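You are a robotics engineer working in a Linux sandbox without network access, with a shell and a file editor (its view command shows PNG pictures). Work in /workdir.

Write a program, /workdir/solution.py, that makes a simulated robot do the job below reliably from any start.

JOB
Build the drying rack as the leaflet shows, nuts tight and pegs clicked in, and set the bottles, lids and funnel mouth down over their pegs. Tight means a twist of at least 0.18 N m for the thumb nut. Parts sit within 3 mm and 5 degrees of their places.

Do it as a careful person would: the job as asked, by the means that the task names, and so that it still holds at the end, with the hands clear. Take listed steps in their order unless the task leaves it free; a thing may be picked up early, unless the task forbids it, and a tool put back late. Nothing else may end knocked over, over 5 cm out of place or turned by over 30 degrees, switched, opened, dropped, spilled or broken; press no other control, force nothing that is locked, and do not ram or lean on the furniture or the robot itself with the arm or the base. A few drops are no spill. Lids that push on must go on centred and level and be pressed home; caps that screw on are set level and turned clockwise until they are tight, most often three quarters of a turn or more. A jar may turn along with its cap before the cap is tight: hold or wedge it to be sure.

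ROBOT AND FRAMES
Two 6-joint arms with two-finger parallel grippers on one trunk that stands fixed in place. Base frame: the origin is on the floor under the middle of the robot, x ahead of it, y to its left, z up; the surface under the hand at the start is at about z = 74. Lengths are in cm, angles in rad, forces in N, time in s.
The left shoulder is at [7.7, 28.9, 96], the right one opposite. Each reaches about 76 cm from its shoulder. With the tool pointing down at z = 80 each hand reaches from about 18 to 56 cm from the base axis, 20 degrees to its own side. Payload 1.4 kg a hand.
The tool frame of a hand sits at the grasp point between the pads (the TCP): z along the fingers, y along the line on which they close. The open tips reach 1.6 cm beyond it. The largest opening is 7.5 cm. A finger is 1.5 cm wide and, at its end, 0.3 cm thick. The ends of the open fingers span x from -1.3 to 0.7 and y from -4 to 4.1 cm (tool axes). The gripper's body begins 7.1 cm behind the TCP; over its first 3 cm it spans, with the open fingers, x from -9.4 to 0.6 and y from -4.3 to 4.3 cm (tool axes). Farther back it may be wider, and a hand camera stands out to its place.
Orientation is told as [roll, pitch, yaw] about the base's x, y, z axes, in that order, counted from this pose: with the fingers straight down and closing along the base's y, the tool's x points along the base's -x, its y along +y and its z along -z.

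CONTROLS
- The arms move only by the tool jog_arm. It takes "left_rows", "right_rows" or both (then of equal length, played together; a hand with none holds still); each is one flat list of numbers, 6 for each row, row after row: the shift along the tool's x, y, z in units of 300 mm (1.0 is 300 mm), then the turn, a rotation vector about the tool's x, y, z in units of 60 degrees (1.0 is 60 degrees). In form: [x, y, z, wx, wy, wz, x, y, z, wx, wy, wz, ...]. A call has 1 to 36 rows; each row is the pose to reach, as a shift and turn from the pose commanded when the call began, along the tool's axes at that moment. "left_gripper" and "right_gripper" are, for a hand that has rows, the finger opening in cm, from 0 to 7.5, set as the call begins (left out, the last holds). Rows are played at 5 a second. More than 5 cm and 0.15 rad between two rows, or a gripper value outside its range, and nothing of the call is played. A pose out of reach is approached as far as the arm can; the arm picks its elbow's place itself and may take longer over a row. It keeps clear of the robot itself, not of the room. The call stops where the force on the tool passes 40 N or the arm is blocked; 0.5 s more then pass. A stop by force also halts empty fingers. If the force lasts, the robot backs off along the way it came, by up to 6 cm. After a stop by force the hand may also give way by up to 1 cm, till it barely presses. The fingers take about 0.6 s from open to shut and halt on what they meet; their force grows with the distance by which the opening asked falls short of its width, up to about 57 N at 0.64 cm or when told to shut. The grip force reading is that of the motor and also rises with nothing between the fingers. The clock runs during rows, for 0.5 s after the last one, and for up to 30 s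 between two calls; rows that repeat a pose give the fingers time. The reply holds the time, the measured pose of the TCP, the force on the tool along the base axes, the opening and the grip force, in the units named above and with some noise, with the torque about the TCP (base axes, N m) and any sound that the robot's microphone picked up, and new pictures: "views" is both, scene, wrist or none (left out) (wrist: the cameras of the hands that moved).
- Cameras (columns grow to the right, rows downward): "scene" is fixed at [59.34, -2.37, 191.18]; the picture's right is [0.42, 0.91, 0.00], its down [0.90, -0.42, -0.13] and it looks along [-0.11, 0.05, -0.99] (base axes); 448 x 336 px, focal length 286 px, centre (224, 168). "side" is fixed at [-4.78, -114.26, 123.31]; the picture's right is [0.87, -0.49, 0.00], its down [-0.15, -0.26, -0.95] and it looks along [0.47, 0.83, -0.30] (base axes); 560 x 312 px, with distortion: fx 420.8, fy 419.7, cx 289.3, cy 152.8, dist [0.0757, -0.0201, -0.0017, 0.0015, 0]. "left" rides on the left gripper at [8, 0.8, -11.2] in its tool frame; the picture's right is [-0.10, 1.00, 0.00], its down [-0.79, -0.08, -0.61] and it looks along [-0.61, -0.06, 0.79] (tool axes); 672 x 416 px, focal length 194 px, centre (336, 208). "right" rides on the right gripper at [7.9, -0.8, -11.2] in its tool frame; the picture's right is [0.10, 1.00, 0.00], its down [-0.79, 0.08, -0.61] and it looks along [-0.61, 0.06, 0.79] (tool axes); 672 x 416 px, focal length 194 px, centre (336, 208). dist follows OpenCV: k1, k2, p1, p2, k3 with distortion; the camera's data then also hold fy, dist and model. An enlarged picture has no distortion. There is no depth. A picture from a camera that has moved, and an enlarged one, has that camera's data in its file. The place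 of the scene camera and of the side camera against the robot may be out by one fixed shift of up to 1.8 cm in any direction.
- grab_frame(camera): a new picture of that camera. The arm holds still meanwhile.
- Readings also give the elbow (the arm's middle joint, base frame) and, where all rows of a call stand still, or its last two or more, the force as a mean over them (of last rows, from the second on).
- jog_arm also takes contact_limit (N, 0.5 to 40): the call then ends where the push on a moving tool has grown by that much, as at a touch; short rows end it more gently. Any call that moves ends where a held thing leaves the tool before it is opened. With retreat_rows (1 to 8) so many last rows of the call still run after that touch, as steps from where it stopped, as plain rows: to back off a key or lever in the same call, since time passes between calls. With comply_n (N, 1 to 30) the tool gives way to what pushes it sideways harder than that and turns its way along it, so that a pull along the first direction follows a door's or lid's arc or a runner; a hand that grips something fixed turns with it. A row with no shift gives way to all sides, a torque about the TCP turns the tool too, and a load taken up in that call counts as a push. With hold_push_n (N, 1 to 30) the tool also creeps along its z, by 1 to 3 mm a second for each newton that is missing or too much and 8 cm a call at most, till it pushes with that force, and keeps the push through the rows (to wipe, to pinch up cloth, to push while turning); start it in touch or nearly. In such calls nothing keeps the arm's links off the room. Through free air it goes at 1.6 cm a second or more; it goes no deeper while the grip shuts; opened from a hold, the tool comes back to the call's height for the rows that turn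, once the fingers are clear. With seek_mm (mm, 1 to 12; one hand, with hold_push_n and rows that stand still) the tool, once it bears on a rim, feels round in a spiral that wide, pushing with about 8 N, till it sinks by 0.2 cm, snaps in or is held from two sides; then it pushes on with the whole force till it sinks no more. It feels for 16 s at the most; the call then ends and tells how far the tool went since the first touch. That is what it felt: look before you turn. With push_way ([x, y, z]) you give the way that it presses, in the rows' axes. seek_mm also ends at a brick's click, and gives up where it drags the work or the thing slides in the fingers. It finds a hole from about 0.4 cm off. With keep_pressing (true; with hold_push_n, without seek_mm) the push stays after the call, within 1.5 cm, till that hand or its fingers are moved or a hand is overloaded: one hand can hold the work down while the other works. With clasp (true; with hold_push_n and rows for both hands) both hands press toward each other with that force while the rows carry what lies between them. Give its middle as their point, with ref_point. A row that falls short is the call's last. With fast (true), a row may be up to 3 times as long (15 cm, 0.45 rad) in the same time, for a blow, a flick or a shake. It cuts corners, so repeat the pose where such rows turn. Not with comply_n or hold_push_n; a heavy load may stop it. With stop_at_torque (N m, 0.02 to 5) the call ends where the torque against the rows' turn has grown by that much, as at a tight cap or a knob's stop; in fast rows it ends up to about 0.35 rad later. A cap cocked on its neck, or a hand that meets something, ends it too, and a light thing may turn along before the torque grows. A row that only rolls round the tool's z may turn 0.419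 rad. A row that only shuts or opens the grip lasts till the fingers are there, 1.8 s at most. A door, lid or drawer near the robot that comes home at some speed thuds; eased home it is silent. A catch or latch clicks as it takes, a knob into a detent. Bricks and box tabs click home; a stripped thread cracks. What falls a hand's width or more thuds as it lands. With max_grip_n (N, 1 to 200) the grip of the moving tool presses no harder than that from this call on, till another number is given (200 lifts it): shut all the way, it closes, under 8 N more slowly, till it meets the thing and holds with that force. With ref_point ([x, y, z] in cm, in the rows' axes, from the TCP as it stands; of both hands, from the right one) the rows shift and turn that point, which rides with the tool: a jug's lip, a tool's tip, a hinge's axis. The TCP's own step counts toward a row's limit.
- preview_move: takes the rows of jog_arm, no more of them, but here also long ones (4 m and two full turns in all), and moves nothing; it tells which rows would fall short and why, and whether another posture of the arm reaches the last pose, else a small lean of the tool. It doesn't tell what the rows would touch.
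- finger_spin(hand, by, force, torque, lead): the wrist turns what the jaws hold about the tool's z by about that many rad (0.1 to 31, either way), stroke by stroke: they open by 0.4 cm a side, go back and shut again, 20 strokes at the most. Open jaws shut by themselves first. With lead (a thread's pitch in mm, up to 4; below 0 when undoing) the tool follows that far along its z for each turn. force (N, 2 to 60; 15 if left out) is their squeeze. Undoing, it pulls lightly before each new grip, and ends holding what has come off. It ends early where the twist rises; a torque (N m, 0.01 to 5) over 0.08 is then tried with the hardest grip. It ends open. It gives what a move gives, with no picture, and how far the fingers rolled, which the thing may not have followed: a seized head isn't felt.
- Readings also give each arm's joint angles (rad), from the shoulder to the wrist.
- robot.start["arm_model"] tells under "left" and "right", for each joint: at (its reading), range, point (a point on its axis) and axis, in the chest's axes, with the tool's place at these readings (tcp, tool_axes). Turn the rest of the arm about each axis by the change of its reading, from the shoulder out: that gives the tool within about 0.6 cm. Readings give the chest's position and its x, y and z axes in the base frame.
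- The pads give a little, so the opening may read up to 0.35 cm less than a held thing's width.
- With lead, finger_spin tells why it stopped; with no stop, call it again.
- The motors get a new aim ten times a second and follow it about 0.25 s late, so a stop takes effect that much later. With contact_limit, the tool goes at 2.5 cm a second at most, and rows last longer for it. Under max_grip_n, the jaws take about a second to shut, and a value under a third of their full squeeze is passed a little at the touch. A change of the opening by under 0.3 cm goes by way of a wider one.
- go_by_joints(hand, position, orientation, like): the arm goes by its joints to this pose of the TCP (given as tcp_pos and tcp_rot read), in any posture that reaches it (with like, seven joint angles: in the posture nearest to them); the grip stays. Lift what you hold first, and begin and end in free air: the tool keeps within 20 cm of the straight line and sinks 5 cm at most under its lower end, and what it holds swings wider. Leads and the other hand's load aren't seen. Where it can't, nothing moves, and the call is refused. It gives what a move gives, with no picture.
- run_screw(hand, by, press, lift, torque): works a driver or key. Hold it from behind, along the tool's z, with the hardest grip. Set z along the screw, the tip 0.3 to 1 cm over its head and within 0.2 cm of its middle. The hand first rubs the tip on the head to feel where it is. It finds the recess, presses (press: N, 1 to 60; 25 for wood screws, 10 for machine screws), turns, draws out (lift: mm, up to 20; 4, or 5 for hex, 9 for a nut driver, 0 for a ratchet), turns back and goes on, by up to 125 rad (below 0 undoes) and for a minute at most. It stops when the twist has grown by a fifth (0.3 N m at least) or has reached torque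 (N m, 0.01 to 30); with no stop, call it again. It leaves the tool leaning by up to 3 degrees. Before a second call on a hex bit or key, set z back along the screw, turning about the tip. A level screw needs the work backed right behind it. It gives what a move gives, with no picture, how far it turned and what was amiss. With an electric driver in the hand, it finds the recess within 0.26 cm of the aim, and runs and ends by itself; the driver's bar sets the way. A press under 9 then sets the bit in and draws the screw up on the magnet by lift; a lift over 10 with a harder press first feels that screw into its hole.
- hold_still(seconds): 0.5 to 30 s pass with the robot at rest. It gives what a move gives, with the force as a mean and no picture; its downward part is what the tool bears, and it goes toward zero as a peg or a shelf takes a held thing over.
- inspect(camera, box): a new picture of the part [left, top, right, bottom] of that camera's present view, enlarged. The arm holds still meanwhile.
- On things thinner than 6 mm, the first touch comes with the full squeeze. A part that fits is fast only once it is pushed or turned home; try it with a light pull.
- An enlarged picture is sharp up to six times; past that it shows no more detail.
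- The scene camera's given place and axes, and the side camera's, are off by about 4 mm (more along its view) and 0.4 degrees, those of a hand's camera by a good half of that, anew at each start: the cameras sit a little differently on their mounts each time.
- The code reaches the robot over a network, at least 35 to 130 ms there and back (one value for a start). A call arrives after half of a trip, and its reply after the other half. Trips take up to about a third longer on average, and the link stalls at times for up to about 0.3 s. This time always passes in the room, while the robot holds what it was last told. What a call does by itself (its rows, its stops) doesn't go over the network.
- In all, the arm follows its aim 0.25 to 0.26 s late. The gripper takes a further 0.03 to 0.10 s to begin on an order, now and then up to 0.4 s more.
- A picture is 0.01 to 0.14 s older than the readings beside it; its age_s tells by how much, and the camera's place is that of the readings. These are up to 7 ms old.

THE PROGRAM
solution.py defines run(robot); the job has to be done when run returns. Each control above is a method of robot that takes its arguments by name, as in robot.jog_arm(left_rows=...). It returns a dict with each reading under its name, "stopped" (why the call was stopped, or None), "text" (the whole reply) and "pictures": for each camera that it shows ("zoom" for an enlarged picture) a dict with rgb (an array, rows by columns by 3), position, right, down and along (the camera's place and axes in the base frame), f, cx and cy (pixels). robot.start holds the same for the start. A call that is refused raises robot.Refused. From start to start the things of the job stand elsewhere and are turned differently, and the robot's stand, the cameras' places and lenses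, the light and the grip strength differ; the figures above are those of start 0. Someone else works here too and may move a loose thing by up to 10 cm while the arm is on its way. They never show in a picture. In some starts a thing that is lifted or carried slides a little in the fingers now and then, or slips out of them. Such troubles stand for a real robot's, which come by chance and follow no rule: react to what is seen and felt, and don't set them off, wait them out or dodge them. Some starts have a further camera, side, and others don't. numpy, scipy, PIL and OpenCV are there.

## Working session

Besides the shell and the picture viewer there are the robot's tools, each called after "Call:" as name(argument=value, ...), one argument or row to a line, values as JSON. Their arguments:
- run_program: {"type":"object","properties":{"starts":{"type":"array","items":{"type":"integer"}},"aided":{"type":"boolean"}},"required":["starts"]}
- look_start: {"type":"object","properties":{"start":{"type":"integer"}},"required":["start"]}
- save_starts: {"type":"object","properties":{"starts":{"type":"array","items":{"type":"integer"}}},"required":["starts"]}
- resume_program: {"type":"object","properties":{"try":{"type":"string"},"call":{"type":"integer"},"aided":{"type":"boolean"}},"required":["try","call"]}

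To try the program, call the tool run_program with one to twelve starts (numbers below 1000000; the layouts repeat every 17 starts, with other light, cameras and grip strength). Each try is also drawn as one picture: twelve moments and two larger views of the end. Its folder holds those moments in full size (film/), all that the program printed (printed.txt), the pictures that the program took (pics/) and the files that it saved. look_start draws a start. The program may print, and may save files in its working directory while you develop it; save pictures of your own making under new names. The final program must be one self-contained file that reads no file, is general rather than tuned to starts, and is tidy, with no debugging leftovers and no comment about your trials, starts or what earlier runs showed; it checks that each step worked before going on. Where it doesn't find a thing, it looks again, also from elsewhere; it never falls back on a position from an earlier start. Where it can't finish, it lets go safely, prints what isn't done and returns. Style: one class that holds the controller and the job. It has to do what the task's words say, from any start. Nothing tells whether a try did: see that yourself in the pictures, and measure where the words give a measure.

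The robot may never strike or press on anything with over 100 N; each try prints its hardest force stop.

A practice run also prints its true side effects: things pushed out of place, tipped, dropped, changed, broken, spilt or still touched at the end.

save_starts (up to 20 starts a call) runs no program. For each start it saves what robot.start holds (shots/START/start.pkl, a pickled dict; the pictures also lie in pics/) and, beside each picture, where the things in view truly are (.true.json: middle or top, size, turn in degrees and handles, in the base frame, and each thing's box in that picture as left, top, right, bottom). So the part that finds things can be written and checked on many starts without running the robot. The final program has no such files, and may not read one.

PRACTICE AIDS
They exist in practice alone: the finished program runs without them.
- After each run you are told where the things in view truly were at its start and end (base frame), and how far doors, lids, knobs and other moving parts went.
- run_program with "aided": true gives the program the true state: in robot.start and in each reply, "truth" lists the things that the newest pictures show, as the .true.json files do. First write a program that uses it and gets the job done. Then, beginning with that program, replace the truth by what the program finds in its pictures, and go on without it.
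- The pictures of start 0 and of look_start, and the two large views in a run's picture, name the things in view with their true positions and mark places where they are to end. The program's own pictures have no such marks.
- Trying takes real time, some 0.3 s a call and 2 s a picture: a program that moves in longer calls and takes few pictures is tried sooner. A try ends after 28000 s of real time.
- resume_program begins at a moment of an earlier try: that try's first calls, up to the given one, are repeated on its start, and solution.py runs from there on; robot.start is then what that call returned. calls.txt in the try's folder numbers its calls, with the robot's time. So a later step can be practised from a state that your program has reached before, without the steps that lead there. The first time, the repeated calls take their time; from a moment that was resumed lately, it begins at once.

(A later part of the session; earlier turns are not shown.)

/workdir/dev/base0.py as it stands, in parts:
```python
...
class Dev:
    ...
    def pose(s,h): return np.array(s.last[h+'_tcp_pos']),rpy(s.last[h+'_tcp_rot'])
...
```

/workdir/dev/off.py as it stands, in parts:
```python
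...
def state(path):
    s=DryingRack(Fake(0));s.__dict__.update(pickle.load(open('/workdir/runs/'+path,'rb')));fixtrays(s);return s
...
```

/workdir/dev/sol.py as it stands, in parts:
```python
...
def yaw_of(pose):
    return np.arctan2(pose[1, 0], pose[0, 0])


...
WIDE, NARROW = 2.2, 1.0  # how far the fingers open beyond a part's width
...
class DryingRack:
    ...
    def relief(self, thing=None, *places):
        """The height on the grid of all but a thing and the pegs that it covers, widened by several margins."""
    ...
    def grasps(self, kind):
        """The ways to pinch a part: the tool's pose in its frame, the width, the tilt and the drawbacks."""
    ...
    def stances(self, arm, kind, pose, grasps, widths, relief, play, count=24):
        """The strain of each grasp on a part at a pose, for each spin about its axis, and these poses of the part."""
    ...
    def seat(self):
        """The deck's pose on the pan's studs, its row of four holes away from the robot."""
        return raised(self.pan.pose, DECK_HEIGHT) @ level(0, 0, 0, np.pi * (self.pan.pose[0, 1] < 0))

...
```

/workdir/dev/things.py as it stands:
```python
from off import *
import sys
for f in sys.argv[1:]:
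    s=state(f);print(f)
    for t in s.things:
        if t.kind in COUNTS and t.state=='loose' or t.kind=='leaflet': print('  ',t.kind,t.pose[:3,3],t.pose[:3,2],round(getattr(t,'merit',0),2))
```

```bash
cd /workdir; cat src/55_survey.py src/60_plan.py
```

```text
    # ------------------------------------------------------------------ looking the table over

    def scene_pictures(self, middle):
        """Enlarged pictures of the scene camera that cover the table round a point."""
        corners = np.array(list(itertools.product((-15, 15), (-15, 15), (0,))))
        return [self.look(None, middle + [x, y, 0] + corners) for x, y in itertools.product((-12, 14), (-42, -14, 14, 42))]

    def hand_pictures(self, arm):
        """A wide picture of a hand's camera, and two enlarged ones of the half that the hand leaves free."""
        return [self.look(arm)] + [self.look(arm, box=[left, 20, left + 336, 228]) for left in (15, 321)]

    def tour(self, arm, middle):
        """The pictures that a hand takes at its stations, which differ a little from round to round."""
        side, groups = SIDE[arm.name], []
        for ahead, beside, height, yaw, tilt in np.array(STATIONS) + (0, 1, -1)[self.rounds % 3] * np.array([2, 4, 0, 25, 0]):
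            place = [max(middle[0] + ahead, 26), middle[1] + side * beside, height]
            tools = frame(place, turn(side * yaw * DEG * UP) @ turn(np.arange(tilt, 50, 5)[:, None] * [0, -DEG, 0]) @ FINGERS_DOWN)
            joints, room = self.inverse(arm.name, tools)
            if (room > 0.08).any():
                self.follow(arm, [joints[room > 0.08][0]], grip=7.5, rest=4)
                groups.append(self.hand_pictures(arm))
        self.park(arm)
        return groups

    def find_leaflet(self, views, overview):
        """The leaflet, known by the plan that is printed on it. It stands somewhere behind the pan."""
        plan, fits = Record(kind="plan", pose=None), []
        green = cv2.GaussianBlur(overview[0] @ SHAPES["deck"].tint.astype(np.float32), (0, 0), 10)
        behind = GRID - self.pan.pose[:2, 3]
        for row, column in peaks(green * (behind[..., 0] > 12) * (np.abs(behind[..., 1]) < 30), 16, 3, 0.1):
            place = np.r_[GRID[row, column], TABLE]
            shown = self.best_views(views, place + [-1, 0, 4], 5)
            fits += [self.locate(plan, level(*(place + [back, 10.2, 0])), spread(1.8, 1e-3, 1e-3, 0.12), shown, 6, 0.1)
                     for back in (-3, -7)]
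        fit = max(fits, key=self.merit, default=None)
        self.log("leaflet", np.array([self.merit(one) for one in fits]), fit and fit.pose[:3, 3] - self.pan.pose[:3, 3])
        if fit is not None and self.merit(fit) > 0.22:
            self.things.append(Record(kind="leaflet", state="fixed", pose=fit.pose))
        else:
            self.things.append(Record(kind="leaflet", state="fixed", pose=level(*(self.pan.pose[:3, 3] + [16, 0, 0]))))

    def look_round(self, middle):
        """Pictures of the table round a point, in groups by the camera's pose."""
        groups = [[self.look()] + self.scene_pictures(middle)]
        for arm in self.arms.values():
            groups += self.tour(arm, middle)
        self.rounds += 1
        return groups

    def search(self, kind, groups, height):
        """The pose of the pan, the deck or the block in the first group of pictures that shows it, or None."""
        return next((pose for pose in (self.find_landmark(kind, group, height) for group in groups) if pose is not None), None)

    def survey(self):
        """Calibrates the arms and the cameras, and finds everything on the table."""
        for arm in self.arms.values():
            self.follow(arm, [PARKED * [SIDE[arm.name], 1, 1, 1, 1, 1]], grip=0.3)
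        self.things = self.things[:1]
        pose = self.search("pan", [[self.look()]], TABLE)
        if pose is None:
            pose = self.search("pan", self.look_round(np.array([45, 0, TABLE])), TABLE)
        if pose is None:
            raise Mishap("the pan was not found")
        self.pan = Record(kind="pan", state="placed", pose=pose)
        self.things.append(self.pan)
        groups = self.look_round(pose[:3, 3])
        views = sum(groups, [])
        for arm in self.arms.values():
            self.sight_fingertips(arm, [view for view in views if view.arm is arm])
        for view in views:
            view.eye = self.eye(view)
        deck, block = (Record(kind=kind, state="loose", pose=self.search(kind, groups, LANDMARK_HEIGHTS[kind])) for kind in TRAYS)
        if deck.pose is None:
            raise Mishap("the deck was not found")
        self.things += [thing for thing in (deck, block) if thing.pose is not None]
        for shift, spin in ((1.0, 2.5 * DEG), (0.3, 0.4 * DEG)):
            sightings = [one for group in groups for one in self.sight_landmarks(
                group[:1] if shift == 1 and group[0].arm else group, *((shift, spin) if group[0].arm else (0.3, 0.003)))]
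            misses = self.calibrate(sightings)
            self.log("calibrated", len(sightings), np.sqrt((misses ** 2).mean()), [np.degrees(arm.offsets) for arm in self.arms.values()])
            for view in views:
                view.eye = self.eye(view)
        self.things += [Record(kind=thing.kind + " tray", state="fixed",
                               pose=level(*carry(thing.pose, TRAYS[thing.kind])[:2], TABLE, yaw_of(thing.pose)))
                        for thing in self.things if thing.kind in TRAYS]
        self.things += [Record(kind="stud", state="placed", pose=self.pan.pose @ frame(hole)) for hole in STUD_HOLES]
        self.find_leaflet(views, self.overview([view for group in groups for view in group[1:]], TABLE + 1.3))
        self.views = views
        self.find_all_parts(views)
        self.deck = deck
        self.save("survey")

    def move_rack(self, step):
        for thing in self.things:
            if thing.state in ("started", "placed"):
                thing.pose = step @ thing.pose

    def riders(self, thing):
        """What is fast to the seated deck, and so shows where it is."""
        return [other for other in self.things if thing is self.deck and thing.state == other.state == "placed"
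                and other.kind in ("pan", "long peg", "short peg")]

    def find_again(self, thing, groups):
        """The pose of the pan, the deck or the block, where it was or elsewhere."""
        views = [view for group in groups for view in (group[:1] if group[0].arm else group[1:])]
        fit = self.locate(thing, thing.pose, spread(0.5, 0.002, 0.05, 0.02), views, 5, 0.07, riders=self.riders(thing))
        self.log("again", thing.kind, self.merit(fit), difference(fit.pose, thing.pose))
        if self.merit(fit) > 0.22:
            return fit.pose
        things, self.things = self.things, [other for other in self.things if other.state == "fixed"]
        pose, self.things = self.search(thing.kind, groups, thing.pose[2, 3]), things
        if pose is None and thing.kind != "block":
            raise Mishap(f"the {thing.kind} was not found")
        return thing.pose if pose is None else pose @ level(0, 0, 0, np.pi * (thing.kind == "pan" and pose[0, 1] * thing.pose[0, 1] < 0))

    def still_there(self, thing, views):
        """Whether a part is about where it was last known to be. One that has left its seat counts as loose."""
        shown = self.best_views(views, carry(thing.pose, BULGES[thing.kind] * UP), 5, thing)
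        fit = self.locate(thing, thing.pose, spread(0.3, 0.04), shown, 4, 0.07)
        step = difference(fit.pose, thing.pose)
        self.log("still there", thing.kind, thing.state, self.merit(fit), fit.points, step * [1, 1, 1, 57, 57, 57])
        if thing.state == "placed":
            if fit.points < 100 or (self.merit(fit) > 0.5 * SURE[thing.kind] and np.abs(step * [1, 1, 1, 5, 5, 0]).max() < 0.7):
                return True
        thing.state = "loose"
        self.refit(thing, fit.pose)
        return self.merit(fit) - self.distrust(thing) > 0.9 * SURE[thing.kind]

    def take_stock(self, step):
        """Looks the table over again, and finds anew all that is not fast on the rack."""
        groups = self.look_round(self.pan.pose[:3, 3])
        views = sum(groups, [])
        base = self.deck if self.deck.state == "placed" else self.pan
        self.move_rack(self.find_again(base, groups) @ invert(base.pose))
        for thing in self.things:
            if thing.kind in TRAYS and thing.state == "loose":
                thing.pose = self.find_again(thing, groups)
        for thing in [thing for thing in self.things if thing.kind in COVERS or (thing.kind in COUNTS and thing.state == "loose")]:
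            if not self.still_there(thing, views):
                self.things = [other for other in self.things if other is not thing]
        if step and self.missing(STEPS[step][0]):  # it may have dropped into its place
            thing = Record(kind=STEPS[step][0], state="loose", pose=raised(self.deck.pose @ self.place(step), 0.2))
            if self.still_there(thing, views):
                self.things.append(thing)
        self.views = views
        self.find_all_parts(views)
        self.save(f"stock{self.rounds}")

    # ------------------------------------------------------------------ planning

    def relief(self, thing=None, *places):
        """The height on the grid of all but a thing and the pegs that it covers, widened by several margins."""
        heights, left_out = np.full(GRID.shape[:2], TABLE, np.float32), [thing]
        if thing is not None and thing.kind in COVERS:
            left_out += [peg for place in places for peg in self.things
                         if "peg" in peg.kind and np.linalg.norm(peg.pose[:2, 3] - place[:2, 3]) < 1.5]
        for piece, pose in self.obstacles(*left_out):
            corners = (carry(pose, piece.corners)[:, :2] - GRID[0, 0]) / CELL
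            (a, b), (c, d) = np.maximum(corners.min(0), 0).astype(int), np.maximum(corners.max(0) + 2, 1).astype(int)
            normals = piece.planes[:, :3] @ pose[:3, :3].T
            slants = np.where(np.abs(normals[:, 2]) < 1e-6, 1e-6, normals[:, 2])
            levels = (normals @ pose[:3, 3] - piece.planes[:, 3] + 0.02 - GRID[a:c, b:d] @ normals[:, :2].T) / slants
            top, bottom = np.where(slants > 0, levels, 999).min(-1), np.where(slants < 0, levels, 0).max(-1)
            heights[a:c, b:d] = np.maximum(heights[a:c, b:d], np.where(top > bottom, top - 0.02, 0))
        return {margin: cv2.dilate(heights, disc(margin)) for margin in (0, 0.25, 0.5, 1.0, 2.0)}

    @staticmethod
    def headroom(poses, points, relief, margins):
        """How far the points of each pose keep above the relief, for each margin."""
        spots = carry(poses, points)
        rows, columns = (np.clip((spots[..., k] - GRID[0, 0, k]) / CELL + 0.5, 0, GRID.shape[k] - 1).astype(int) for k in (0, 1))
        return [(spots[..., 2] - relief[margin][rows, columns]).min(-1) for margin in margins]

    @staticmethod
    def both_fingers(points, gap):
        return np.vstack([(points + [0, gap / 2, 0]) * [1, side, 1] for side in (1, -1)])

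    def grasps(self, kind):
        """The ways to pinch a part: the tool's pose in its frame, the width, the tilt and the drawbacks."""
        if kind not in self.grasp_sets:
            found, pieces = [], [(piece, np.eye(4)) for piece in SHAPES[kind].pieces]
            levels, _, backs = np.array(PROFILE[3::-1]).T
            for (low, high, radius), spot, tilt in itertools.product(BANDS[kind], PAD_SPOTS, TILTS):
                rotation = turn([0, -tilt, 0]) @ FINGERS_DOWN
                for height in np.linspace(low + 0.35, high - 0.25, 2 + int((high - low) / 1.3)):
                    x, _, z = (np.linspace(low - height, high - height, 80)[:, None] * rotation[2] + spot).T
                    contact = (high - low) * ((x < 0.52) & (z < 1.6) & (z > -1) & (x > np.interp(z, levels, backs))).mean()
                    tool = frame(height * UP - rotation @ spot, rotation)
                    tool = frame(TAB) @ tool if kind == "deck" else tool
                    fingers = carry(tool, self.both_fingers(np.vstack([TIP_POINTS, ROOT_POINTS]), 2 * radius + 0.2))
                    if (contact > 0.45 and self.clearance(fingers, pieces).min() > 0
                            and self.clearance(carry(tool, BODY_POINTS), pieces).min() > 0.8):
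                        cost = 1.5 * max(0, 1.4 - contact) + 0.5 * spot[2] ** 2 + 0.12 * abs(height - BULGES[kind])
                        found.append((tool, 2 * radius, tilt, cost))
                        if kind == "deck":
                            found.append((level(*2 * TAB, np.pi) @ tool, 2 * radius, tilt, cost))
            length = SHAPES[kind].length
            if kind in ("nut", "short peg"):  # lying, these may also be pinched by the ends, and a little askew
                for spot, tilt, skew in itertools.product(PAD_SPOTS[1:3], (0, 20, 35, 41, 45, 48, 51), (-16, -8, 0, 8, 16)):
                    for flip in (0, 180):
                        way = Rotation.from_euler("xzy", [90, -tilt, skew + flip], degrees=True).as_matrix()
                        found.append((frame(length / 2 * UP - way @ spot, way), length, 4.0, 1.5 + spot[2] + abs(skew) / 10))
            self.grasp_sets[kind] = [np.array(column) for column in zip(*found)]
        return self.grasp_sets[kind]

    def free_of_stand(self, arm, joints):
        """At which postures the hand keeps as far from the robot's stand as the robot demands."""
        stand = [(piece, np.eye(4)) for piece in SHAPES["stand"].pieces]
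        return self.clearance(carry(self.forward(arm.name, joints), OUTPOSTS), stand).min(-1) > 2.0

    def strain(self, arm, tools, widths, relief, play, rise):
        """How awkward and how tight each pose is for the hand, open by play beyond these widths."""
        costs = np.full(len(tools), np.inf)
        picked = np.flatnonzero((np.abs(tools[:, 2, 1]) < 0.3) & (tools[:, 2, 2] < -0.2))
        picked = picked[self.inverse(arm.name, tools[picked])[1] > -0.12] if len(picked) else picked
        if not len(picked):
            return costs
        joints, room = self.joints_for(arm, tools[picked])
        lifted, lifted_room = self.joints_for(arm, raised(tools[picked], rise))
        room = np.minimum(room, lifted_room + 0.02) * self.free_of_stand(arm, joints) * self.free_of_stand(arm, lifted)
        costs[picked] = np.where(room > 0.015, 4 * np.maximum(0.25 - room, 0) + 50 * np.maximum(0.06 - room, 0)
                                 + 0.15 * joints[:, 5] ** 2 + 0.4 * joints[:, 4] ** 2 + 1.5 * np.abs(tools[picked, 2, 1])
                                 + 0.4 * (1 + tools[picked, 2, 2]), np.inf)
        for width in np.unique(widths):
            picked = np.flatnonzero(np.isfinite(costs) & (widths == width))
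            near, far = self.headroom(tools[picked], BODY_POINTS, relief, (1.0, 2.0))
            costs[picked] += np.where(near > 0.15, 3 * np.maximum(0.7 - near, 0) + 0.6 * (far < 1.2), np.inf)
            picked = picked[np.isfinite(costs[picked])]
            tips = np.vstack([self.both_fingers(TIP_POINTS, width + extra) for extra in (0, play)])
            least, near, far = self.headroom(tools[picked], tips, relief, (0.25, 0.5, 1.0))
            roots, = self.headroom(tools[picked], self.both_fingers(ROOT_POINTS, width + play), relief, (0.5,))
            costs[picked] += np.where((least > 0) & (roots > 0.2), 3 * np.maximum(0.45 - least, 0) + 10 * np.maximum(0.2 - least, 0)
                                      + 0.7 * (near < 0) + 0.4 * (far < 0), np.inf)
        return costs

    def stances(self, arm, kind, pose, grasps, widths, relief, play, count=24):
        """The strain of each grasp on a part at a pose, for each spin about its axis, and these poses of the part."""
        if kind == "deck":
            poses = pose[None]
        else:
            poses = along(pose[:3, 3], pose[:3, 2])
            outward = np.arctan2(pose[1, 3] - 30 * SIDE[arm.name], pose[0, 3] - 6) * np.sign(pose[2, 2]) * (abs(pose[2, 2]) > 0.9)
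            poses = poses @ frame(rotation=turn((outward + np.arange(count)[:, None] * 2 * np.pi / count) * UP))
        tools = (poses @ grasps[:, None]).reshape(-1, 4, 4)
        costs = self.strain(arm, tools, np.repeat(widths, len(poses)), relief, play, 7.5 if SHAPES[kind].length > 6 else 4.5)
        return costs.reshape(len(grasps), -1), poses

    def resting_places(self, kind, relief, lying):
        """Flat, roomy places where a part may be put down on its way, upright or lying."""
        form, floor, offsets = SHAPES[kind], relief[0], GRID - self.pan.pose[:2, 3]
        foot = disc(1.2 + (max(form.radius, form.length / 2) if lying else form.radius))
        free = (cv2.dilate(floor, foot) - cv2.erode(floor, foot) < 0.05) & (floor < TABLE + 0.7)
        free &= (np.abs(offsets[..., 0] + 4) < 17) & (GRID[..., 0] > 21) & (np.abs(offsets[..., 1]) < 44)
        room = cv2.distanceTransform((floor < TABLE + 1).astype(np.uint8), cv2.DIST_L2, 3) * CELL
        room = free * (np.minimum(room, 8) - 0.01 * np.abs(offsets[..., 1]))
        poses = []
        for _ in range(10 if lying else 24):
            cell = np.unravel_index(room.argmax(), room.shape)
            if room[cell] > form.radius + 1.5:
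                poses += lying_poses(kind, GRID[cell], floor[cell], 8) if lying else [level(*GRID[cell], floor[cell])]
                room[np.linalg.norm(GRID - GRID[cell], axis=-1) < (11 if lying else 6.5)] = 0
        return poses

    def plan(self, thing, goal, effort, holder=None):
        """The best next move of a part toward its goal: how to take it, and where to put it.

        With effort 1 it may be stood somewhere on its way, and with effort 2 also laid down, to be gripped anew.
        With no goal it is to go to any place well away from where it is.
        """
        kind, arms = thing.kind, list(self.arms.values())
        aside, goal = goal is None, thing.pose if goal is None else goal
        relief = self.relief(thing, thing.pose, goal)
        grasps, widths, tilts, drawbacks = self.grasps(kind)
        if holder:
            grasps, widths = np.r_[grasps, invert(thing.grip)[None]], np.r_[widths, thing.width]
            tilts, drawbacks = np.r_[tilts, np.inf], np.r_[drawbacks, 0]

        def strains(pose, play, chosen=slice(None)):
            return np.array([self.stances(arm, kind, pose, grasps[chosen], widths[chosen], relief, play)[0].min(1) for arm in arms])

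        if holder:
            starts = np.where(np.outer([arm is holder for arm in arms], tilts == np.inf), 0, np.inf)[None]
        else:
            starts = np.array([strains(thing.pose, WIDE), strains(thing.pose, NARROW) + 1])
        for failed in self.shunned:
            starts[:, list(SIDE).index(failed.arm.name)] += 0.8 * (np.abs(tilts - failed.tilt) < 10 * DEG)
        starts, onward = starts + drawbacks, strains(goal, NARROW) + (np.inf if aside else 0)
        stops, places = np.zeros(onward.shape, int), [goal]
        if effort and np.isfinite(starts).any() and kind != "deck":
            rankings = [drawbacks, *starts.min(0), *(onward + drawbacks)]
            chosen = np.unique([np.where(tilts == tilt, ranking, np.inf).argmin() for tilt in np.unique(tilts) for ranking in rankings])
            places += [pose for lying in range(effort) for pose in self.resting_places(kind, relief, lying)
                       if not aside or np.linalg.norm((pose - goal)[:2, 3]) > 14]
            costs = np.array([onward[:, chosen]] + [strains(pose, WIDE, chosen) + 0.8 * (pose[2, 2] < 0.9) for pose in places[1:]])
            for _ in range(3):
                rests = (costs + drawbacks[chosen] + onward[:, chosen]).min((1, 2)) + REGRIP
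                totals = costs if aside else costs + np.r_[0, rests[1:]][:, None, None]
                onward[:, chosen], stops[:, chosen] = totals.min(0), totals.argmin(0)
        wide, hand, index = np.unravel_index((starts + onward).argmin(), starts.shape)
        move = Record(thing=thing, arm=arms[hand], cost=(starts + onward).min(), width=widths[index], play=(WIDE, NARROW)[wide],
                      grasp=grasps[index], tilt=tilts[index], final=stops[hand, index] == 0)
        for name, pose, play in (("start", thing.pose, move.play), ("end", places[stops[hand, index]], NARROW)):
            costs, poses = self.stances(move.arm, kind, pose, grasps[[index]], widths[[index]], relief, play)
            setattr(move, name, poses[costs.argmin()])
        return move

    def choose(self, things, goal, holder=None):
        """The best move of any of these parts, thinking harder while none is good. Its cost is infinite if there is none."""
        for effort, good in enumerate((STRAINED / 2, STRAINED, np.inf)):
            move = min((self.plan(thing, goal, effort, holder) for thing in things), key=lambda move: move.cost)
            if move.cost < good:
                break
        return move

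    def make_room(self, things, goal, cost):
        """A move that clears a neighbour away from one of these parts, or None if that would not lower this cost."""
        everything = self.things
        for thing in things:
            corners = carry(thing.pose, SHAPES[thing.kind].corners)
            others = [other for other in everything if other.state == "loose" and other.kind in COUNTS and other.kind != thing.kind]
            gaps = [self.clearance(corners, [(piece, other.pose) for piece in SHAPES[other.kind].pieces], 9).min() for other in others]
            near = [others[index] for index in np.argsort(gaps) if gaps[index] < 7]
            self.things = [other for other in everything if all(other is not one for one in near)]
            helps = near and self.choose([thing], goal).cost + 2 < cost
            self.things = everything
            for move in (self.plan(other, None, 2) for other in near if helps):
                if move.cost < STRAINED:
                    return move
        return None
```

```bash
cd /workdir; cat src/17_shapes.py | sed -n 60,139p; ls runs/041_start30 | head -30; cat runs/041_start30/out.txt | grep -v 'True \[\| False \[\|still there\|~\|travel\|trim' | cut -c1-200 | head -30; cat dev/off.py
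```

```text
TRAYS = {"deck": (0, 4.8, 0), "block": (-2.7, 0, 0)}  # the middle of the tray that each lies on, in its frame
COUNTS = {"funnel": 1, "lid": 3, "bottle": 3, "nut": 2, "short peg": 3, "long peg": 4}
BULGES = {"deck": 1.0, "funnel": 1.0, "lid": 1.3, "bottle": 4.8, "nut": 1.0, "short peg": 1.5, "long peg": 1.5}  # along a part
SURE = {"funnel": 0.33, "lid": 0.35, "bottle": 0.35, "nut": 0.35, "short peg": 0.4, "long peg": 0.3}
STEPS = ([("deck", (0, 0, 0))] + [("nut", hole) for hole in STUD_HOLES] + [("long peg", hole) for hole in LONG_HOLES]
         + [("short peg", hole) for hole in SHORT_HOLES] + [("funnel", LONG_HOLES[3])]
         + [("bottle", hole) for hole in LONG_HOLES[:3]] + [("lid", hole) for hole in SHORT_HOLES])
DECK_HEIGHT = 2.8  # of the seated deck's top over the table
CLOSE = {"deck": 0.4, "funnel": 0.3, "lid": 0.3, "bottle": 0.25, "nut": 0.3, "short peg": 0.3, "long peg": 0.2}
STEM = lathe((0, 0.37), (0.11, 0.465), (1.05, 0.465))
COLLAR = lathe((1.0, 0.95), (1.9, 0.95), (2.2, 0.45))
TRAY = ([box((-17.3, 17.3), (-12.3, 12.3), (0, 0.6))]
        + [box((-17.3, 17.3), (12.3 * side, 11.9 * side), (0, 0.9)) for side in (1, -1)]
        + [box((17.3 * side, 16.9 * side), (-12.3, 12.3), (0, 0.9)) for side in (1, -1)])
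CHOCKS = [box((-13.2, -8.4), (y - 0.2, y + 0.2), (0.5, 0.85)) for y in (-9.25, -5.95, -1.65, 1.65, 5.95, 9.25)]  # for the bottles
SHAPES = {
    "pan": shape([-0.8, -0.8, -0.8], basin(34, 15.6, 2.5, 2.0, 0.3), crisp_above=1.8),
    "stud": shape([0, 0, 0], lathe((2.0, 0.4), (4.0, 0.4), sides=8)),
    "deck": shape([-1.2, 2.4, -1.2], box((-15.8, 15.8), (-6.38, 6.38), (-1.2, 0)), box((-2.1, 2.1), (-1, 0), (0, 2)),
                  holes=[hole + (0.46,) for hole in STUD_HOLES] + [hole + (0.485,) for hole in LONG_HOLES + SHORT_HOLES]),
    "block": shape([1.5, 0, -1.5], box((-4.19, 4.19), (-9.81, 9.81), (-1.33, 0)), holes=[hole + (0.52,) for hole in BLOCK_HOLES]),
    "deck tray": shape([0, 0, 0], *TRAY),
    "block tray": shape([0, 0, 0], *TRAY, *CHOCKS),
    "leaflet": shape([0, 0, 0], solid([(x, y, z) for x, z in ((0, 0), (14.7, 26.6), (16, 0)) for y in (-21.2, 21.2)])),
    "plan": shape([-0.8, -0.8, -0.8], solid([(0.485 * slope + thick, y, 0.875 * slope) for slope in (1.4, 8.3)
                                             for y in (-18, -2.5) for thick in (0, 0.05)])),  # printed on the leaflet
    "stand": shape([0, 0, 0], box((-15, 15.3), (-42, 42), (70, 85.1)),
                   *[lathe((85, 5.9), (96, 6.1), (104, 4.3), sides=12, at=(6, y, 0)) for y in (-30, 30)]),
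    "nut": shape([-0.7, -0.7, -0.7], lathe((0, 0.8), (0.55, 0.8)), lathe((0.5, 1.385), (1.6, 1.385)),
                 holes=[(0, 0, 1.6, 0.42)]),
    "long peg": shape([0, 0, 0], STEM, COLLAR, lathe((2.1, 0.445), (6.51, 0.4), (6.75, 0.28)), holes=[(0, 0, 1.9, -0.95)]),
    "short peg": shape([0.8, 0.4, -1.2], STEM, COLLAR, lathe((2.1, 0.46), (3.0, 0.385), (3.28, 0.27)), holes=[(0, 0, 1.9, -0.95)]),
    "bottle": shape([-2.5, 0.5, 2.0], lathe((0, 1.48), (1.14, 1.48)), lathe((1.04, 1.48), (2.04, 2.12), (8.58, 2.115), (8.8, 1.8))),
    "funnel": shape([1.6, -1.0, -0.6], lathe((0, 2.8), (0.58, 2.71), (3.6, 0.845)), lathe((3.5, 0.845), (6.6, 0.742))),
    "lid": shape([-1.0, -0.6, 1.6], lathe((0, 1.77), (2.52, 1.77), (2.68, 1.64))),
    "fingertips": shape([-0.8, -0.8, -0.8], *[solid([(x, side * (3.786 + y), z) for z, thick, back in ((1.6, 0.256, -0.62), (-0.6, 0.655, -2.47))
                                                     for x in (0.52, back) for y in (0, thick)]) for side in (1, -1)], crisp_above=-0.3),
}

# The hand in the tool frame. The profile of a finger is its thickness and its back edge along z.
PROFILE = ((1.6, 0.26, -0.62), (0.9, 0.39, -1.2), (0.0, 0.55, -1.97), (-1.0, 0.8, -2.85), (-2.2, 1.2, -4.2),
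           (-3.5, 1.7, -6.2), (-4.6, 2.2, -8.6), (-5.4, 2.4, -9.6), (-7.0, 2.4, -9.6))
FINGER = [solid([(x, y, z) for z, thick, back in part for x in (0.52, back) for y in (0, thick)])
          for part in (PROFILE[:5], PROFILE[4:])]
PALM = box((-9.6, 0.6), (-4.3, 4.3), (-8.3, -7.0))
WRIST = lathe((-19, 3.2), (-8.3, 2.9), sides=12, at=(-4.4, 0, 0))
TIP_POINTS, ROOT_POINTS = (np.array([(x, y, z) for z, thick, back in part for y in (0, thick)
                                     for x in np.linspace(0.52, back, 2 + int(-back * density))])
                           for part, density in ((PROFILE[:4], 1.3), (PROFILE[4:], 0.5)))
CAMERA_POINTS = np.array([(x, y, z) for y in (-1.9, 0, 1.9) for x, z in
                          ((9.8, -12.1), (8.8, -10.9), (8.6, -13.2), (7.4, -11.7), (5, -11.6), (2.5, -11.6), (0, -11.6))])
BODY_POINTS = np.vstack([skin(PALM, 2.2), skin(WRIST, 2.6), CAMERA_POINTS])
OUTPOSTS = np.vstack([PALM.corners, WRIST.corners[::2], CAMERA_POINTS[[0, 2, 7, 14, 16]]]
                     + [[(x, side * (3.75 + thick), z) for z, thick, back in PROFILE[::2] for x in (0.52, back)] for side in (1, -1)])

# Where a part may be pinched: from and to which height, and its radius there.
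BANDS = {"deck": [(0.1, 2.0, 0.5)], "nut": [(0.5, 1.6, 1.37)], "long peg": [(2.3, 6.4, 0.43), (1.0, 1.9, 0.95)],
         "short peg": [(2.2, 3.05, 0.42), (1.0, 1.9, 0.95)], "bottle": [(2.2, 8.6, 2.12)], "funnel": [(3.8, 6.5, 0.79)],
         "lid": [(0.0, 2.5, 1.77)]}
PAD_SPOTS = ((-0.25, 0, 0.2), (-0.1, 0, 0.7), (-0.05, 0, 1.1), (0.2, 0, 1.3), (-0.3, 0, 1.3))  # where a pinch is centred
TILTS = np.r_[np.arange(-180, -60, 15), np.arange(-60, 46, 7.5), 49, 52, 55, np.arange(60, 180, 15)] * DEG  # against a part
LEANS = {"funnel": 18 * DEG, "long peg": 6.5 * DEG}  # of a lying part's axis
WIDE, NARROW = 2.2, 1.0  # how far the fingers open beyond a part's width
STRAINED = 9.0  # the cost of a move from which another way is looked for
REGRIP = 1.5  # the drawback of putting a part down on its way
PITCH = 0.125  # of the studs' thread
NUT_REST = 0.7  # how far above the deck a nut rests before it is turned
TIGHT = 0.42  # the twist in N m that a nut must resist; up to 0.15 of it is the arm's own friction
COVERS = {"bottle": 5.75, "funnel": 5.75, "lid": 2.3}  # the height of the peg that a part goes over
ASTRAY = (0.16, 0.18, 0.2, 0.22, 0.25)  # seen farther from its place than this, try by try, a cover is set anew


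def lying_poses(kind, place, floor, count):
    """A part lying on a floor with its middle over a place, pointing this many ways, toward the robot first."""
    form, lean, poses = SHAPES[kind], LEANS.get(kind, 0.0), []
    for yaw in np.pi + np.arange(count) * 2 * np.pi / count:
        pose = along([0, 0, 0], turn(yaw * UP) @ [np.cos(lean), 0, -np.sin(lean)])
        pose[:3, 3] = np.r_[place - pose[:2, 2] * form.length / 2, floor - carry(pose, form.corners)[:, 2].min()]
        poses.append(pose)
    return poses
calls.txt
film
film.png
out.txt
pics
printed.txt
solution.py
state_stock2.pkl
state_stock3.pkl
state_stock4.pkl
state_stock5.pkl
state_stock6.pkl
state_stock7.pkl
state_stock8.pkl
state_survey.pkl
stock2.pkl
stock3.pkl
stock4.pkl
stock5.pkl
stock6.pkl
stock7.pkl
stock8.pkl
survey.pkl
[59s #58] fingertips 0.797 750 [ 0.32 -0.06 -0.33 -0.06 0.06 0.04]
[59s #58] fingertips 0.868 620 [ 0.24 -0.02 -0.53 0.03 0.04 0.02]
[59s #58] calibrated 14 0.499 [array([ 0.13, -0.01, 0.37, 1.3 , -2.16, 3.82]), array([-0.06, -0.25, -1.33, -3.83, -0.9 , -1.89])]
[59s #58] calibrated 18 0.603 [array([ 0.19, -0.04, 0.21, 1.73, -2.17, 3.86]), array([-0.14, -0.06, -1.4 , -4.3 , -0.75, -1.94])]
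[59s #58] leaflet [0.51 0.53 0.03 0.03 0. 0.01] [24.06 37.92 0.01]
[59s #58] SAVED survey call 58
[59s #58] STEP 0 deck
[59s #58] MISHAP no deck is within reach
[132s #105] again pan 0.313 [ 0.29 -0.53 -0.06 0. -0. -0. ]
[132s #105] again deck 0.701 [ 0.03 -0.01 -0.02 -0. -0. -0. ]
[132s #105] again block 0.698 [-0.01 0.01 0.02 0. -0. 0. ]
[132s #105] SAVED stock2 call 105
[132s #105] STEP 0 deck
[132s #105] MISHAP no deck is within reach
[191s #156] again pan 0.32 [ 0. -0.23 -0.31 0. 0. 0. ]
[191s #156] again deck 0.605 [-0.01 0.03 0.03 -0. -0. -0. ]
[191s #156] again block 0.615 [ 0.01 -0.02 -0.03 -0. 0. -0. ]
[191s #156] SAVED stock3 call 156
[191s #156] STEP 0 deck
[191s #156] MISHAP no deck is within reach
[270s #207] again pan 0.376 [ 0.03 -0.09 -0.12 0. -0. 0. ]
[270s #207] again deck 0.582 [-0.02 -0.01 0.01 -0. -0. 0. ]
[270s #207] again block 0.666 [ 0. -0. -0. -0. -0. 0.]
[270s #207] SAVED stock4 call 207
[270s #207] STEP 0 deck
[270s #207] MISHAP no deck is within reach
[338s #250] again pan 0.379 [-0.03 -0.32 0.01 -0. -0. -0. ]
[338s #250] again deck 0.687 [ 0.03 -0.01 -0.01 0. 0. -0. ]
[338s #250] again block 0.698 [-0.02 0.06 0.09 0. -0. -0. ]
[338s #250] SAVED stock5 call 250
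# offline helpers
import sys,importlib,pickle,time
sys.path.insert(0,'/workdir/dev')
import numpy as np,cv2
from sol import *
import sol,data
np.set_printoptions(precision=2,suppress=True,linewidth=200)
KIND={'drip pan':'pan','peg deck':'deck','wide-mouth bottle':'bottle','deep lid':'lid','small funnel':'funnel','thumb nut':'nut','long peg':'long peg','short peg':'short peg'}
class Fake:
    Refused=Exception
    def __init__(s,start): s.start=pickle.load(open(f'/workdir/shots/{start%17}/start.pkl','rb'))
def rack(start,run='008'):
    s=DryingRack(Fake(start));truth,d=data.load(start,run);views=[]
    for tag,cam,p,j in d:
        a=s.arms.get(cam)
        if a: a.joints,a.play,a.gap=j
        v=s.keep(p,a);v.tag=tag;v.cam=cam;views.append(v)
    return s,truth,views
def tpose(t):
    k=KIND[t['name']];c=np.array(t['centre'],float)
    if k=='pan': return level(c[0],c[1],74,t['yaw']*DEG)
    if k=='deck': return level(c[0],c[1],c[2]-.4,t['yaw']*DEG)
    if k=='bottle': return along(c+[4.4,0,0],[-1,0,0])
    return level(c[0],c[1],c[2]-SHAPES[k].length/2)
def sig(*a): return np.diag(np.square(np.array(a,float))+1e-8)
def draw(s,view,items,scale=1,crop=None):
    im=view.rgb.copy()
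    if scale!=1: im=cv2.resize(im,None,fx=scale,fy=scale,interpolation=cv2.INTER_CUBIC)
    allp=[]
    for th,pose in items:
        P=s.outline(SHAPES[th.kind],pose,view)[0];P=P[~s.covered(view,P,th)]
        for u in s.project(view,P)[0]:
            allp.append(u*scale);cv2.circle(im,tuple(np.rint((u*scale-.5)*16).astype(int)),12,(255,0,255),-1,cv2.LINE_AA,4)
    if crop and allp:
        c=(np.min(allp,0)+np.max(allp,0))/2;h=max(np.ptp(allp,axis=0).max()/2*1.25,20)
        im=cv2.resize(cv2.getRectSubPix(im,(int(2*h),int(2*h)),tuple(c)),(crop,crop),interpolation=cv2.INTER_AREA)
    return im
def stations(V): return [V[:9]]+[V[i:i+3] for i in range(9,len(V),3)]
def calib(s,V,log=False):
    St=stations(V)
    for k in LANDMARK_HEIGHTS:
        t=s.find_landmark(k,St[0])
        if t: s.things.append(t)
        elif log: print('not found',k)
    for sh,sp in ((1,2.5*DEG),(.3,.4*DEG)):
        S=[]
        for st in St: S+=s.sight_landmarks(st,*((sh,sp) if st[0].arm else (.3,.003)))
        m=s.calibrate(S)
        for v in V: v.eye=s.eye(v)
    return S,m
def cal(st):
    s,truth,V=rack(st);s.scene_error,A,s.things=pickle.load(open(f'/workdir/dev/cal/{st}.pkl','rb'))
    for a,x in zip(s.arms.values(),A): a.offsets,a.base,a.mount=x
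    for v in V: v.eye=s.eye(v)
    T={t['name']:t for t in truth};s.fix=s.things[0].pose@invert(tpose(T['drip pan']))
    return s,truth,V
ALL=(0,1,2,3,5,6,8,10,12,13,15,16)
def dbg(path):
    d=pickle.load(open('/workdir/runs/'+path+'.pkl','rb'));s=DryingRack(Fake(0))
    v=Record(**d['view']);v.rgb=cv2.imdecode(d['rgb'],1);v.arm=d['arm'] and s.arms[d['arm']]
    v.hands=list(zip([FINGER[0],FINGER[0],FINGER[1],FINGER[1],PALM,WRIST]*2,d['hands']))
    s.things=[Record(kind=k,pose=p) for k,p in d['things']];t=Record(kind=d['kind'],pose=d['guess']);s.things.append(t)
    return s,t,v,d
def fixtrays(s):
    for t,k in zip([t for t in s.things if t.kind=='tray'],('deck tray','block tray')): t.kind=k
def state(path):
    s=DryingRack(Fake(0));s.__dict__.update(pickle.load(open('/workdir/runs/'+path,'rb')));fixtrays(s);return s
def survey(run):
    s=state(run+'/state_survey.pkl');s.arms,s.scene_error,s.things,V=pickle.load(open('/workdir/runs/'+run+'/survey.pkl','rb'))
    s.pan=s.things[1];fixtrays(s)
    for v in V: v.rgb=cv2.imdecode(v.rgb,1)
    return s,V
DryingRack.log=lambda s,*a:None
DryingRack.show=lambda s,*a:None
```

```bash
cd /workdir; dev/py things.py 041_start30/state_survey.pkl; ls runs/041_start30/pics | head; head -c 3500 runs/041_start30/printed.txt; sed -n 1,140p src/50_find.py
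```

```text
041_start30/state_survey.pkl
   leaflet [64.61 -0.46 74.  ] [-0.    0.01  1.  ] 0
   funnel [55.49 36.01 74.52] [-0.    0.01  1.  ] 0.69
   lid [43.31 35.51 74.61] [0.01 0.02 1.  ] 0.65
   lid [29.7   5.86 74.11] [0.02 0.   1.  ] 0.59
   lid [61.82 48.88 73.95] [-0.    0.01  1.  ] 0.6
   bottle [ 34.92 -28.34  76.74] [-1.  0.  0.] 0.55
   bottle [ 34.88 -35.97  76.78] [-1.  0.  0.] 0.54
   bottle [ 34.92 -43.59  76.77] [-1.  0. -0.] 0.55
   nut [ 56.77 -17.2   74.09] [ 0.02 -0.01  1.  ] 0.64
   nut [17.27  6.43 75.61] [1.   0.01 0.03] 0.29
   short peg [ 20.71 -24.87  74.23] [-0.    0.01  1.  ] 0.48
   short peg [ 26.35 -19.84  74.18] [0. 0. 1.] 0.48
   long peg [ 40.42 -53.12  74.16] [-0.  0.  1.] 0.45
   long peg [ 57.81 -33.68  74.74] [0. 0. 1.] 0.44
   long peg [ 22.23 -12.56  74.26] [0.01 0.01 1.  ] 0.45
   long peg [ 20.46 -38.38  73.89] [0.   0.01 1.  ] 0.44
000_left.json
000_left.png
000_right.json
000_right.png
000_scene.json
000_scene.png
000_side.json
000_side.png
004_scene.json
004_scene.png
Stopped: no deck is within reach. Not done: deck, nut, nut, long peg, long peg, long peg, long peg, short peg, short peg, short peg, funnel, bottle, bottle, bottle, lid, lid, lid
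    # ------------------------------------------------------------------ finding the loose parts

    def overview(self, views, height):
        """The mean over pictures, on the grid at a height, of the colours' logarithms and of pale fine detail."""
        logs, detail, count = np.zeros(GRID.shape[:2] + (3,), np.float32), 0.0, 0.0
        for view in views:
            colours, shown = self.top_view(view, height)
            flat = cv2.log(colours + 12)
            red, green, blue = cv2.split(flat)
            pale = (np.maximum(np.abs(red - green), np.abs(blue - green)) < 0.25) & (green > 4.1)
            corners = np.sqrt(np.maximum(cv2.cornerMinEigenVal(green, 7, 3), 0))
            detail = detail + shown * corners / (corners + 0.03) * cv2.blur(pale.astype(np.float32), (5, 5))
            logs, count = logs + flat * shown[..., None], count + shown
        logs = (logs + 0.01 * np.median(logs[count > 0] / count[count > 0, None], axis=0)) / (count[..., None] + 0.01)
        return logs.astype(np.float32), detail / (count + 0.4), count

    def seeds(self, kind, overview):
        """The places that look most like a part of this kind, best first."""
        logs, detail, count = overview
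        form = SHAPES[kind]
        if form.tint.any():
            tint = logs @ form.tint.astype(np.float32)
            reach = int(max(form.radius, form.length / 2) / CELL + 5)
            around = cv2.morphologyEx(cv2.blur(tint, (3, 3)), cv2.MORPH_OPEN, np.ones((2 * reach + 1,) * 2, np.uint8))
            evidence = cv2.GaussianBlur(tint - around, (0, 0), 0.6 * max(form.radius, form.length / 3) / CELL) * (count > 0)
        else:
            evidence = cv2.GaussianBlur(detail, (0, 0), 2.0)
        return [GRID[row, column] for row, column in peaks(evidence, 5, 60, 0.25)]

    def taken(self, point, margin):
        """Whether a point lies in a known thing, or this near to one."""
        return self.clearance(point[None], self.obstacles())[0] < margin

    @staticmethod
    def attitudes(kind, place, floors, usual):
        """The usual or the other ways in which a part may rest with its bulge over a place, with their doubts."""
        form, steady = SHAPES[kind], spread(0.7, 0.012, 0.15, 1e-3)
        lying = [(pose @ frame((form.length / 2 - BULGES[kind]) * UP), spread(0.6, 0.06, 0.3, 0.15))
                 for pose in lying_poses(kind, place, np.mean(floors), 12)]
        upright = [(level(*place, floor), steady) for floor in floors]
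        upturned = [(along(np.r_[place, floor + form.length], -UP), steady) for floor in floors if kind in ("nut", "lid", "bottle")]
        if kind == "bottle":
            return lying[:1] if usual else upright + upturned + lying[1:]
        return upright if usual else lying + upturned

    def best_views(self, views, point, count, thing=None):
        """The pictures that show a point sharpest, one from each camera pose."""
        chosen, points = {}, point + 1.2 * circle(6) + 1.2 * UP
        for view in sorted(views, key=lambda view: np.linalg.norm(view.eye[:3, 3] - point) / view.focal):
            place = view.eye[:3, 3].round().tobytes()
            if place not in chosen and len(chosen) < count and self.covered(view, points, thing).mean() < 0.4:
                chosen[place] = view
        return list(chosen.values())

    def try_part(self, thing, guesses, views):
        """The best fit of a part from several guesses with their doubts."""
        if len(guesses) > 2:
            first = [self.locate(thing, pose, doubt, views[:3], 2, 0.07) for pose, doubt in guesses]
            guesses = [(first[index].pose, guesses[index][1]) for index in np.argsort([-self.merit(fit) for fit in first])[:3]]
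        return max((self.locate(thing, pose, doubt, views, 4, 0.07) for pose, doubt in guesses), key=self.merit)

    @staticmethod
    def merit(fit):
        return fit.score * fit.points / (fit.points + 25)

    @staticmethod
    def flipped(kind, pose):
        """A part end for end in the same place."""
        return pose @ frame(SHAPES[kind].length * UP, turn([np.pi, 0, 0]))

    def polish(self, thing, fit, floors, views):
        """Tries whether a part fits better a little aside, or end for end."""
        if fit.pose[2, 2] > 0.7:
            doubt = spread(0.25, 0.012, 0.12, 1e-3)
            poses = [level(*(fit.pose[:2, 3] + offset[:2]), floor) for floor in floors for offset in 0.6 * circle(5)]
        else:
            doubt = spread(0.25, 0.04)
            poses = [pose @ frame(shift * UP) for pose in (fit.pose, self.flipped(thing.kind, fit.pose)) for shift in (-0.8, 0, 0.8)]
        return max([fit] + [self.locate(thing, pose, doubt, views, 3, 0.07) for pose in poses], key=self.merit)

    def candidate(self, kind, place, floors, usual, views):
        """The part of a kind that best fits the pictures near a place, with its merit."""
        thing = Record(kind=kind, pose=None, state="loose")
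        shown = self.best_views(views, np.r_[place, floors[-1] + 1], 5)
        fit = self.try_part(thing, self.attitudes(kind, place, floors, usual), shown)
        if self.merit(fit) > 0.4 * SURE[kind]:
            fit = self.polish(thing, fit, floors, shown)
        thing.pose, thing.merit = fit.pose, self.merit(fit) - 0.04 * (not usual) - 0.04 * (fit.pose[2, 2] < -0.7)
        if kind == "long peg" and abs(fit.pose[2, 2]) < 0.5:  # a bare edge fits a lying peg too, but equally well further along
            slid = [self.locate(thing, fit.pose @ frame(shift * UP), spread(0.1, 0.02), shown, 2, 0.07) for shift in (-3, 3)]
            thing.merit -= max(0.0, 1.3 * max(map(self.merit, slid)) - 0.5 * thing.merit)
        self.log(kind, usual, place, fit.pose[:3, 3], fit.pose[:3, 2], len(shown), fit.points, round(self.merit(fit), 2), round(thing.merit, 2))
        return thing

    def distrust(self, thing):
        """What speaks against a part being at a place: a closer look that did not find it there."""
        return 0.15 * sum(kind == thing.kind and np.linalg.norm(point - thing.pose[:3, 3]) < 2 for kind, point in self.empty_places)

    def missing(self, kind):
        return COUNTS[kind] - sum(thing.kind == kind for thing in self.things)

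    def find_parts(self, kind, views, overviews):
        """Adds the parts of a kind that are not yet known to the known things."""
        tops, doubtful = self.relief()[0], []
        for overview, usual in itertools.product(overviews, (True, False)):
            for place in self.seeds(kind, overview)[:30 if usual else 16]:
                top = float(tops[tuple(((place - GRID[0, 0]) / CELL).round().astype(int))])
                floors = (TABLE, TABLE + 0.6) if overview is overviews[0] else (top,)
                if self.missing(kind) and (top > TABLE + 1.5) == (len(floors) == 1) and top < TABLE + 3.2 \
                        and not self.taken(np.r_[place, floors[0] + 1.3], 0.2):
                    thing = self.candidate(kind, place, floors, usual, views)
                    if not self.taken(carry(thing.pose, BULGES[kind] * UP), 0.0):
                        (self.things if usual and thing.merit - self.distrust(thing) > SURE[kind] else doubtful).append(thing)
        for thing in sorted(doubtful, key=lambda thing: self.distrust(thing) - thing.merit):
            if self.missing(kind) and thing.merit > 0.6 * SURE[kind] and not self.taken(carry(thing.pose, BULGES[kind] * UP), 0.0):
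                self.things.append(thing)

    def find_all_parts(self, views):
        enlarged = [view for view in views if view.focal > 1.5 * self.lenses[view.arm.name if view.arm else "scene"].focal]
        overviews = [self.overview(enlarged, TABLE + height) for height in (1.3, 3.6)]
        for kind in COUNTS:
            self.find_parts(kind, views, overviews)

    def obstacles(self, *left_out):
        return [(piece, thing.pose) for thing in self.things if all(thing is not other for other in left_out)
                for piece in SHAPES[thing.kind].pieces]

    @staticmethod
    def clearance(points, obstacles, far=3.0):
        """About how far each point keeps from the obstacles, up to far."""
        flat = points.reshape(-1, 3)
        least, low, high = np.full(len(flat), far), flat.min(0), flat.max(0)
        for piece, pose in obstacles:
            middle, reach = pose[:3, :3] @ piece.middle + pose[:3, 3], piece.radius + far
            if (middle > low - reach).all() and (middle < high + reach).all():
                near = np.flatnonzero(((flat - middle) ** 2).sum(1) < reach ** 2)
                local = (flat[near] - pose[:3, 3]) @ pose[:3, :3]
                least[near] = np.minimum(least[near], (local @ piece.planes[:, :3].T + piece.planes[:, 3]).max(1))
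        return least.reshape(points.shape[:-1])
```

Call:
look_start(
  start=30,
)

```text
time_s: 0.0
left_tcp_pos: [27.1, 4.42, 95.83]
left_tcp_rot: [-0.002, -0.01, -0.005]
left_ft_force: [0.9, 0.3, -0.5]
left_moment: [-0.02, 0.01, 0.0]
left_finger_gap: 7.5
left_grip_force: 0.1
left_joint angles: [0.791, 0.335, 0.0, 1.517, 1.281, 1.576, 0.785]
left_elbow: [13.51, 22.4, 120.9]
right_tcp_pos: [31.12, -23.69, 95.74]
right_tcp_rot: [0.002, 0.017, 0.001]
right_ft_force: [0.5, -1.2, -0.2]
right_moment: [0.04, -0.01, -0.01]
right_finger_gap: 7.5
right_grip_force: 0.0
right_joint angles: [0.208, 0.133, 0.0, 1.778, 1.248, 1.566, 0.206]
right_elbow: [11.4, -28.91, 122.19]
chest position: [0.0, -0.01, 96.02]
chest axes: [[1.0, 0.0, 0.0], [0.0, 1.0, 0.0], [0.0, 0.0, 1.0]]
pictures: runs/042_start30/pics/000_scene.png, runs/042_start30/pics/000_right.png, runs/042_start30/pics/000_left.png, runs/042_start30/pics/000_side.png
```

View /workdir/runs/042_start30/pics/000_scene.png

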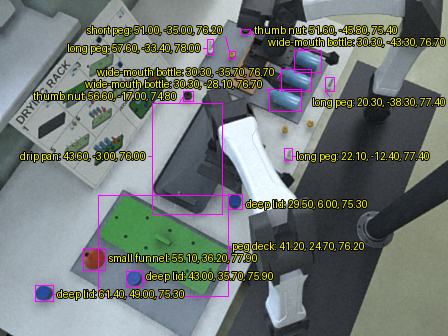

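```bash
cd /workdir; cat > dev/x11.py <<'E'
from off import *
s=state('041_start30/state_survey.pkl')
for t in s.things[:9]: print(t.kind,t.state,t.pose[:3,3],np.degrees(yaw_of(t.pose)).round(1))
d=s.deck; goal=s.seat(); relief=s.relief(d,d.pose,goal)
g,w,ti,dr=s.grasps('deck')
for a in s.arms.values():
  for nm,p in(('start',d.pose),('goal',goal)):
    c=s.stances(a,'deck',p,g,w,relief,NARROW)[0][:,0]
    print(a.name,nm,np.isfinite(c).sum(),c.min(), sorted(set(np.degrees(ti[np.isfinite(c)]).round())))
E
dev/py x11.py; grep -n "def find_landmark" -A32 src/45_calib.py
```

```text
stand fixed [0. 0. 0.] 0.0
pan placed [ 40.54 -38.38  73.99] -0.0
deck loose [41.51 24.54 75.81] -1.6
block loose [ 43.92 -35.78  75.95] -0.1
deck tray fixed [41.65 29.33 74.  ] -1.6
block tray fixed [ 41.22 -35.77  74.  ] -0.1
stud placed [ 54.74 -38.39  73.98] -0.0
stud placed [ 26.34 -38.37  73.99] -0.0
leaflet fixed [64.61 -0.46 74.  ] -3.9
left start 128 0.007147449898267357 [np.float64(-22.0), np.float64(-15.0), np.float64(-7.0), np.float64(0.0), np.float64(7.0), np.float64(15.0), np.float64(22.0), np.float64(30.0), np.float64(38.0), np.float64(45.0), np.float64(49.0), np.float64(52.0), np.float64(55.0)]
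left goal 0 inf []
right start 0 inf []
right goal 102 0.0049028019598192345 [np.float64(-15.0), np.float64(-7.0), np.float64(0.0), np.float64(7.0), np.float64(15.0), np.float64(22.0), np.float64(30.0), np.float64(38.0), np.float64(45.0), np.float64(49.0), np.float64(52.0)]
15:    def find_landmark(self, kind, views, height):
16-        """Searches the pictures of one camera pose for the pan, the deck or the block. Gives its pose or None."""
17-        form, thing, best = SHAPES[kind], Record(kind=kind, pose=None), None
18-        colours, shown = self.top_view(views[0], TABLE + 2)
19-        tint = cv2.resize(np.log(colours + 12) @ form.tint.astype(np.float32), None, None, 0.5, 0.5, cv2.INTER_AREA)
20-        reach = np.linalg.norm(GRID[:, :, None] - [[6, 30], [6, -30]], axis=-1)
21-        shown = (shown * ((reach.max(-1) if kind == "pan" else reach.min(-1)) < 76))[::2, ::2]
22-        half = form.corners[:, :2].max(0)
23-        offsets = np.stack(np.meshgrid(*[np.arange(-42, 43) * 2 * CELL] * 2, indexing="ij"), -1)
24-        yaws, merits = np.arange(-90, 90, 7.5) * DEG, []
25-        for yaw in yaws:
26-            beyond = (np.abs(offsets @ turn(yaw * UP)[:2, :2]) - half).max(-1)
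27-            zones = [(beyond < 0) & (beyond > -2.5), (beyond > 0.5) & (beyond < 2.5)]
28-            inner, outer = (cv2.filter2D(tint, -1, (zone / zone.sum()).astype(np.float32)) for zone in zones)
29-            merits.append((inner - outer) * shown)
30-        for row, column in peaks(np.max(merits, 0), 8, 6, 0.1):
31-            yaw = yaws[np.argmax([merit[row, column] for merit in merits])]
32-            for flip in (0, np.pi) if len(form.holes) else (0,):
33-                guess = level(*GRID[2 * row, 2 * column], height, yaw + flip)
34-                fit = self.locate(thing, guess, spread(0.7, 0.01, 0.2, 0.07), views[:1], 5)
35-                fit = self.locate(thing, fit.pose, spread(0.3, 0.01, 0.3, 0.01), views)
36-                if fit.points > 60 and fit.score > 0.45 and (best is None or fit.score > best.score):
37-                    best = fit
38-        return best and level(*best.pose[:2, 3], height, yaw_of(best.pose))
39-
40-    def sight_fingertips(self, arm, views):
41-        """Finds how a hand's camera sits on its mount, from pictures that show the open fingers."""
42-        things, self.things = self.things, []
43-        views = [Record(**{**vars(view), "eye": arm.camera, "hands": []}) for view in views]
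44-        fit = self.locate(Record(kind="fingertips"), np.eye(4), swung(spread(0.2, 0.004), arm.camera, np.eye(4)), views, 5, 0.015)
45-        self.log("fingertips", fit.score, fit.points, difference(fit.pose, np.eye(4)) * [1, 1, 1, 57, 57, 57])
46-        self.things = things
47-        if self.merit(fit) > 0.35:
```

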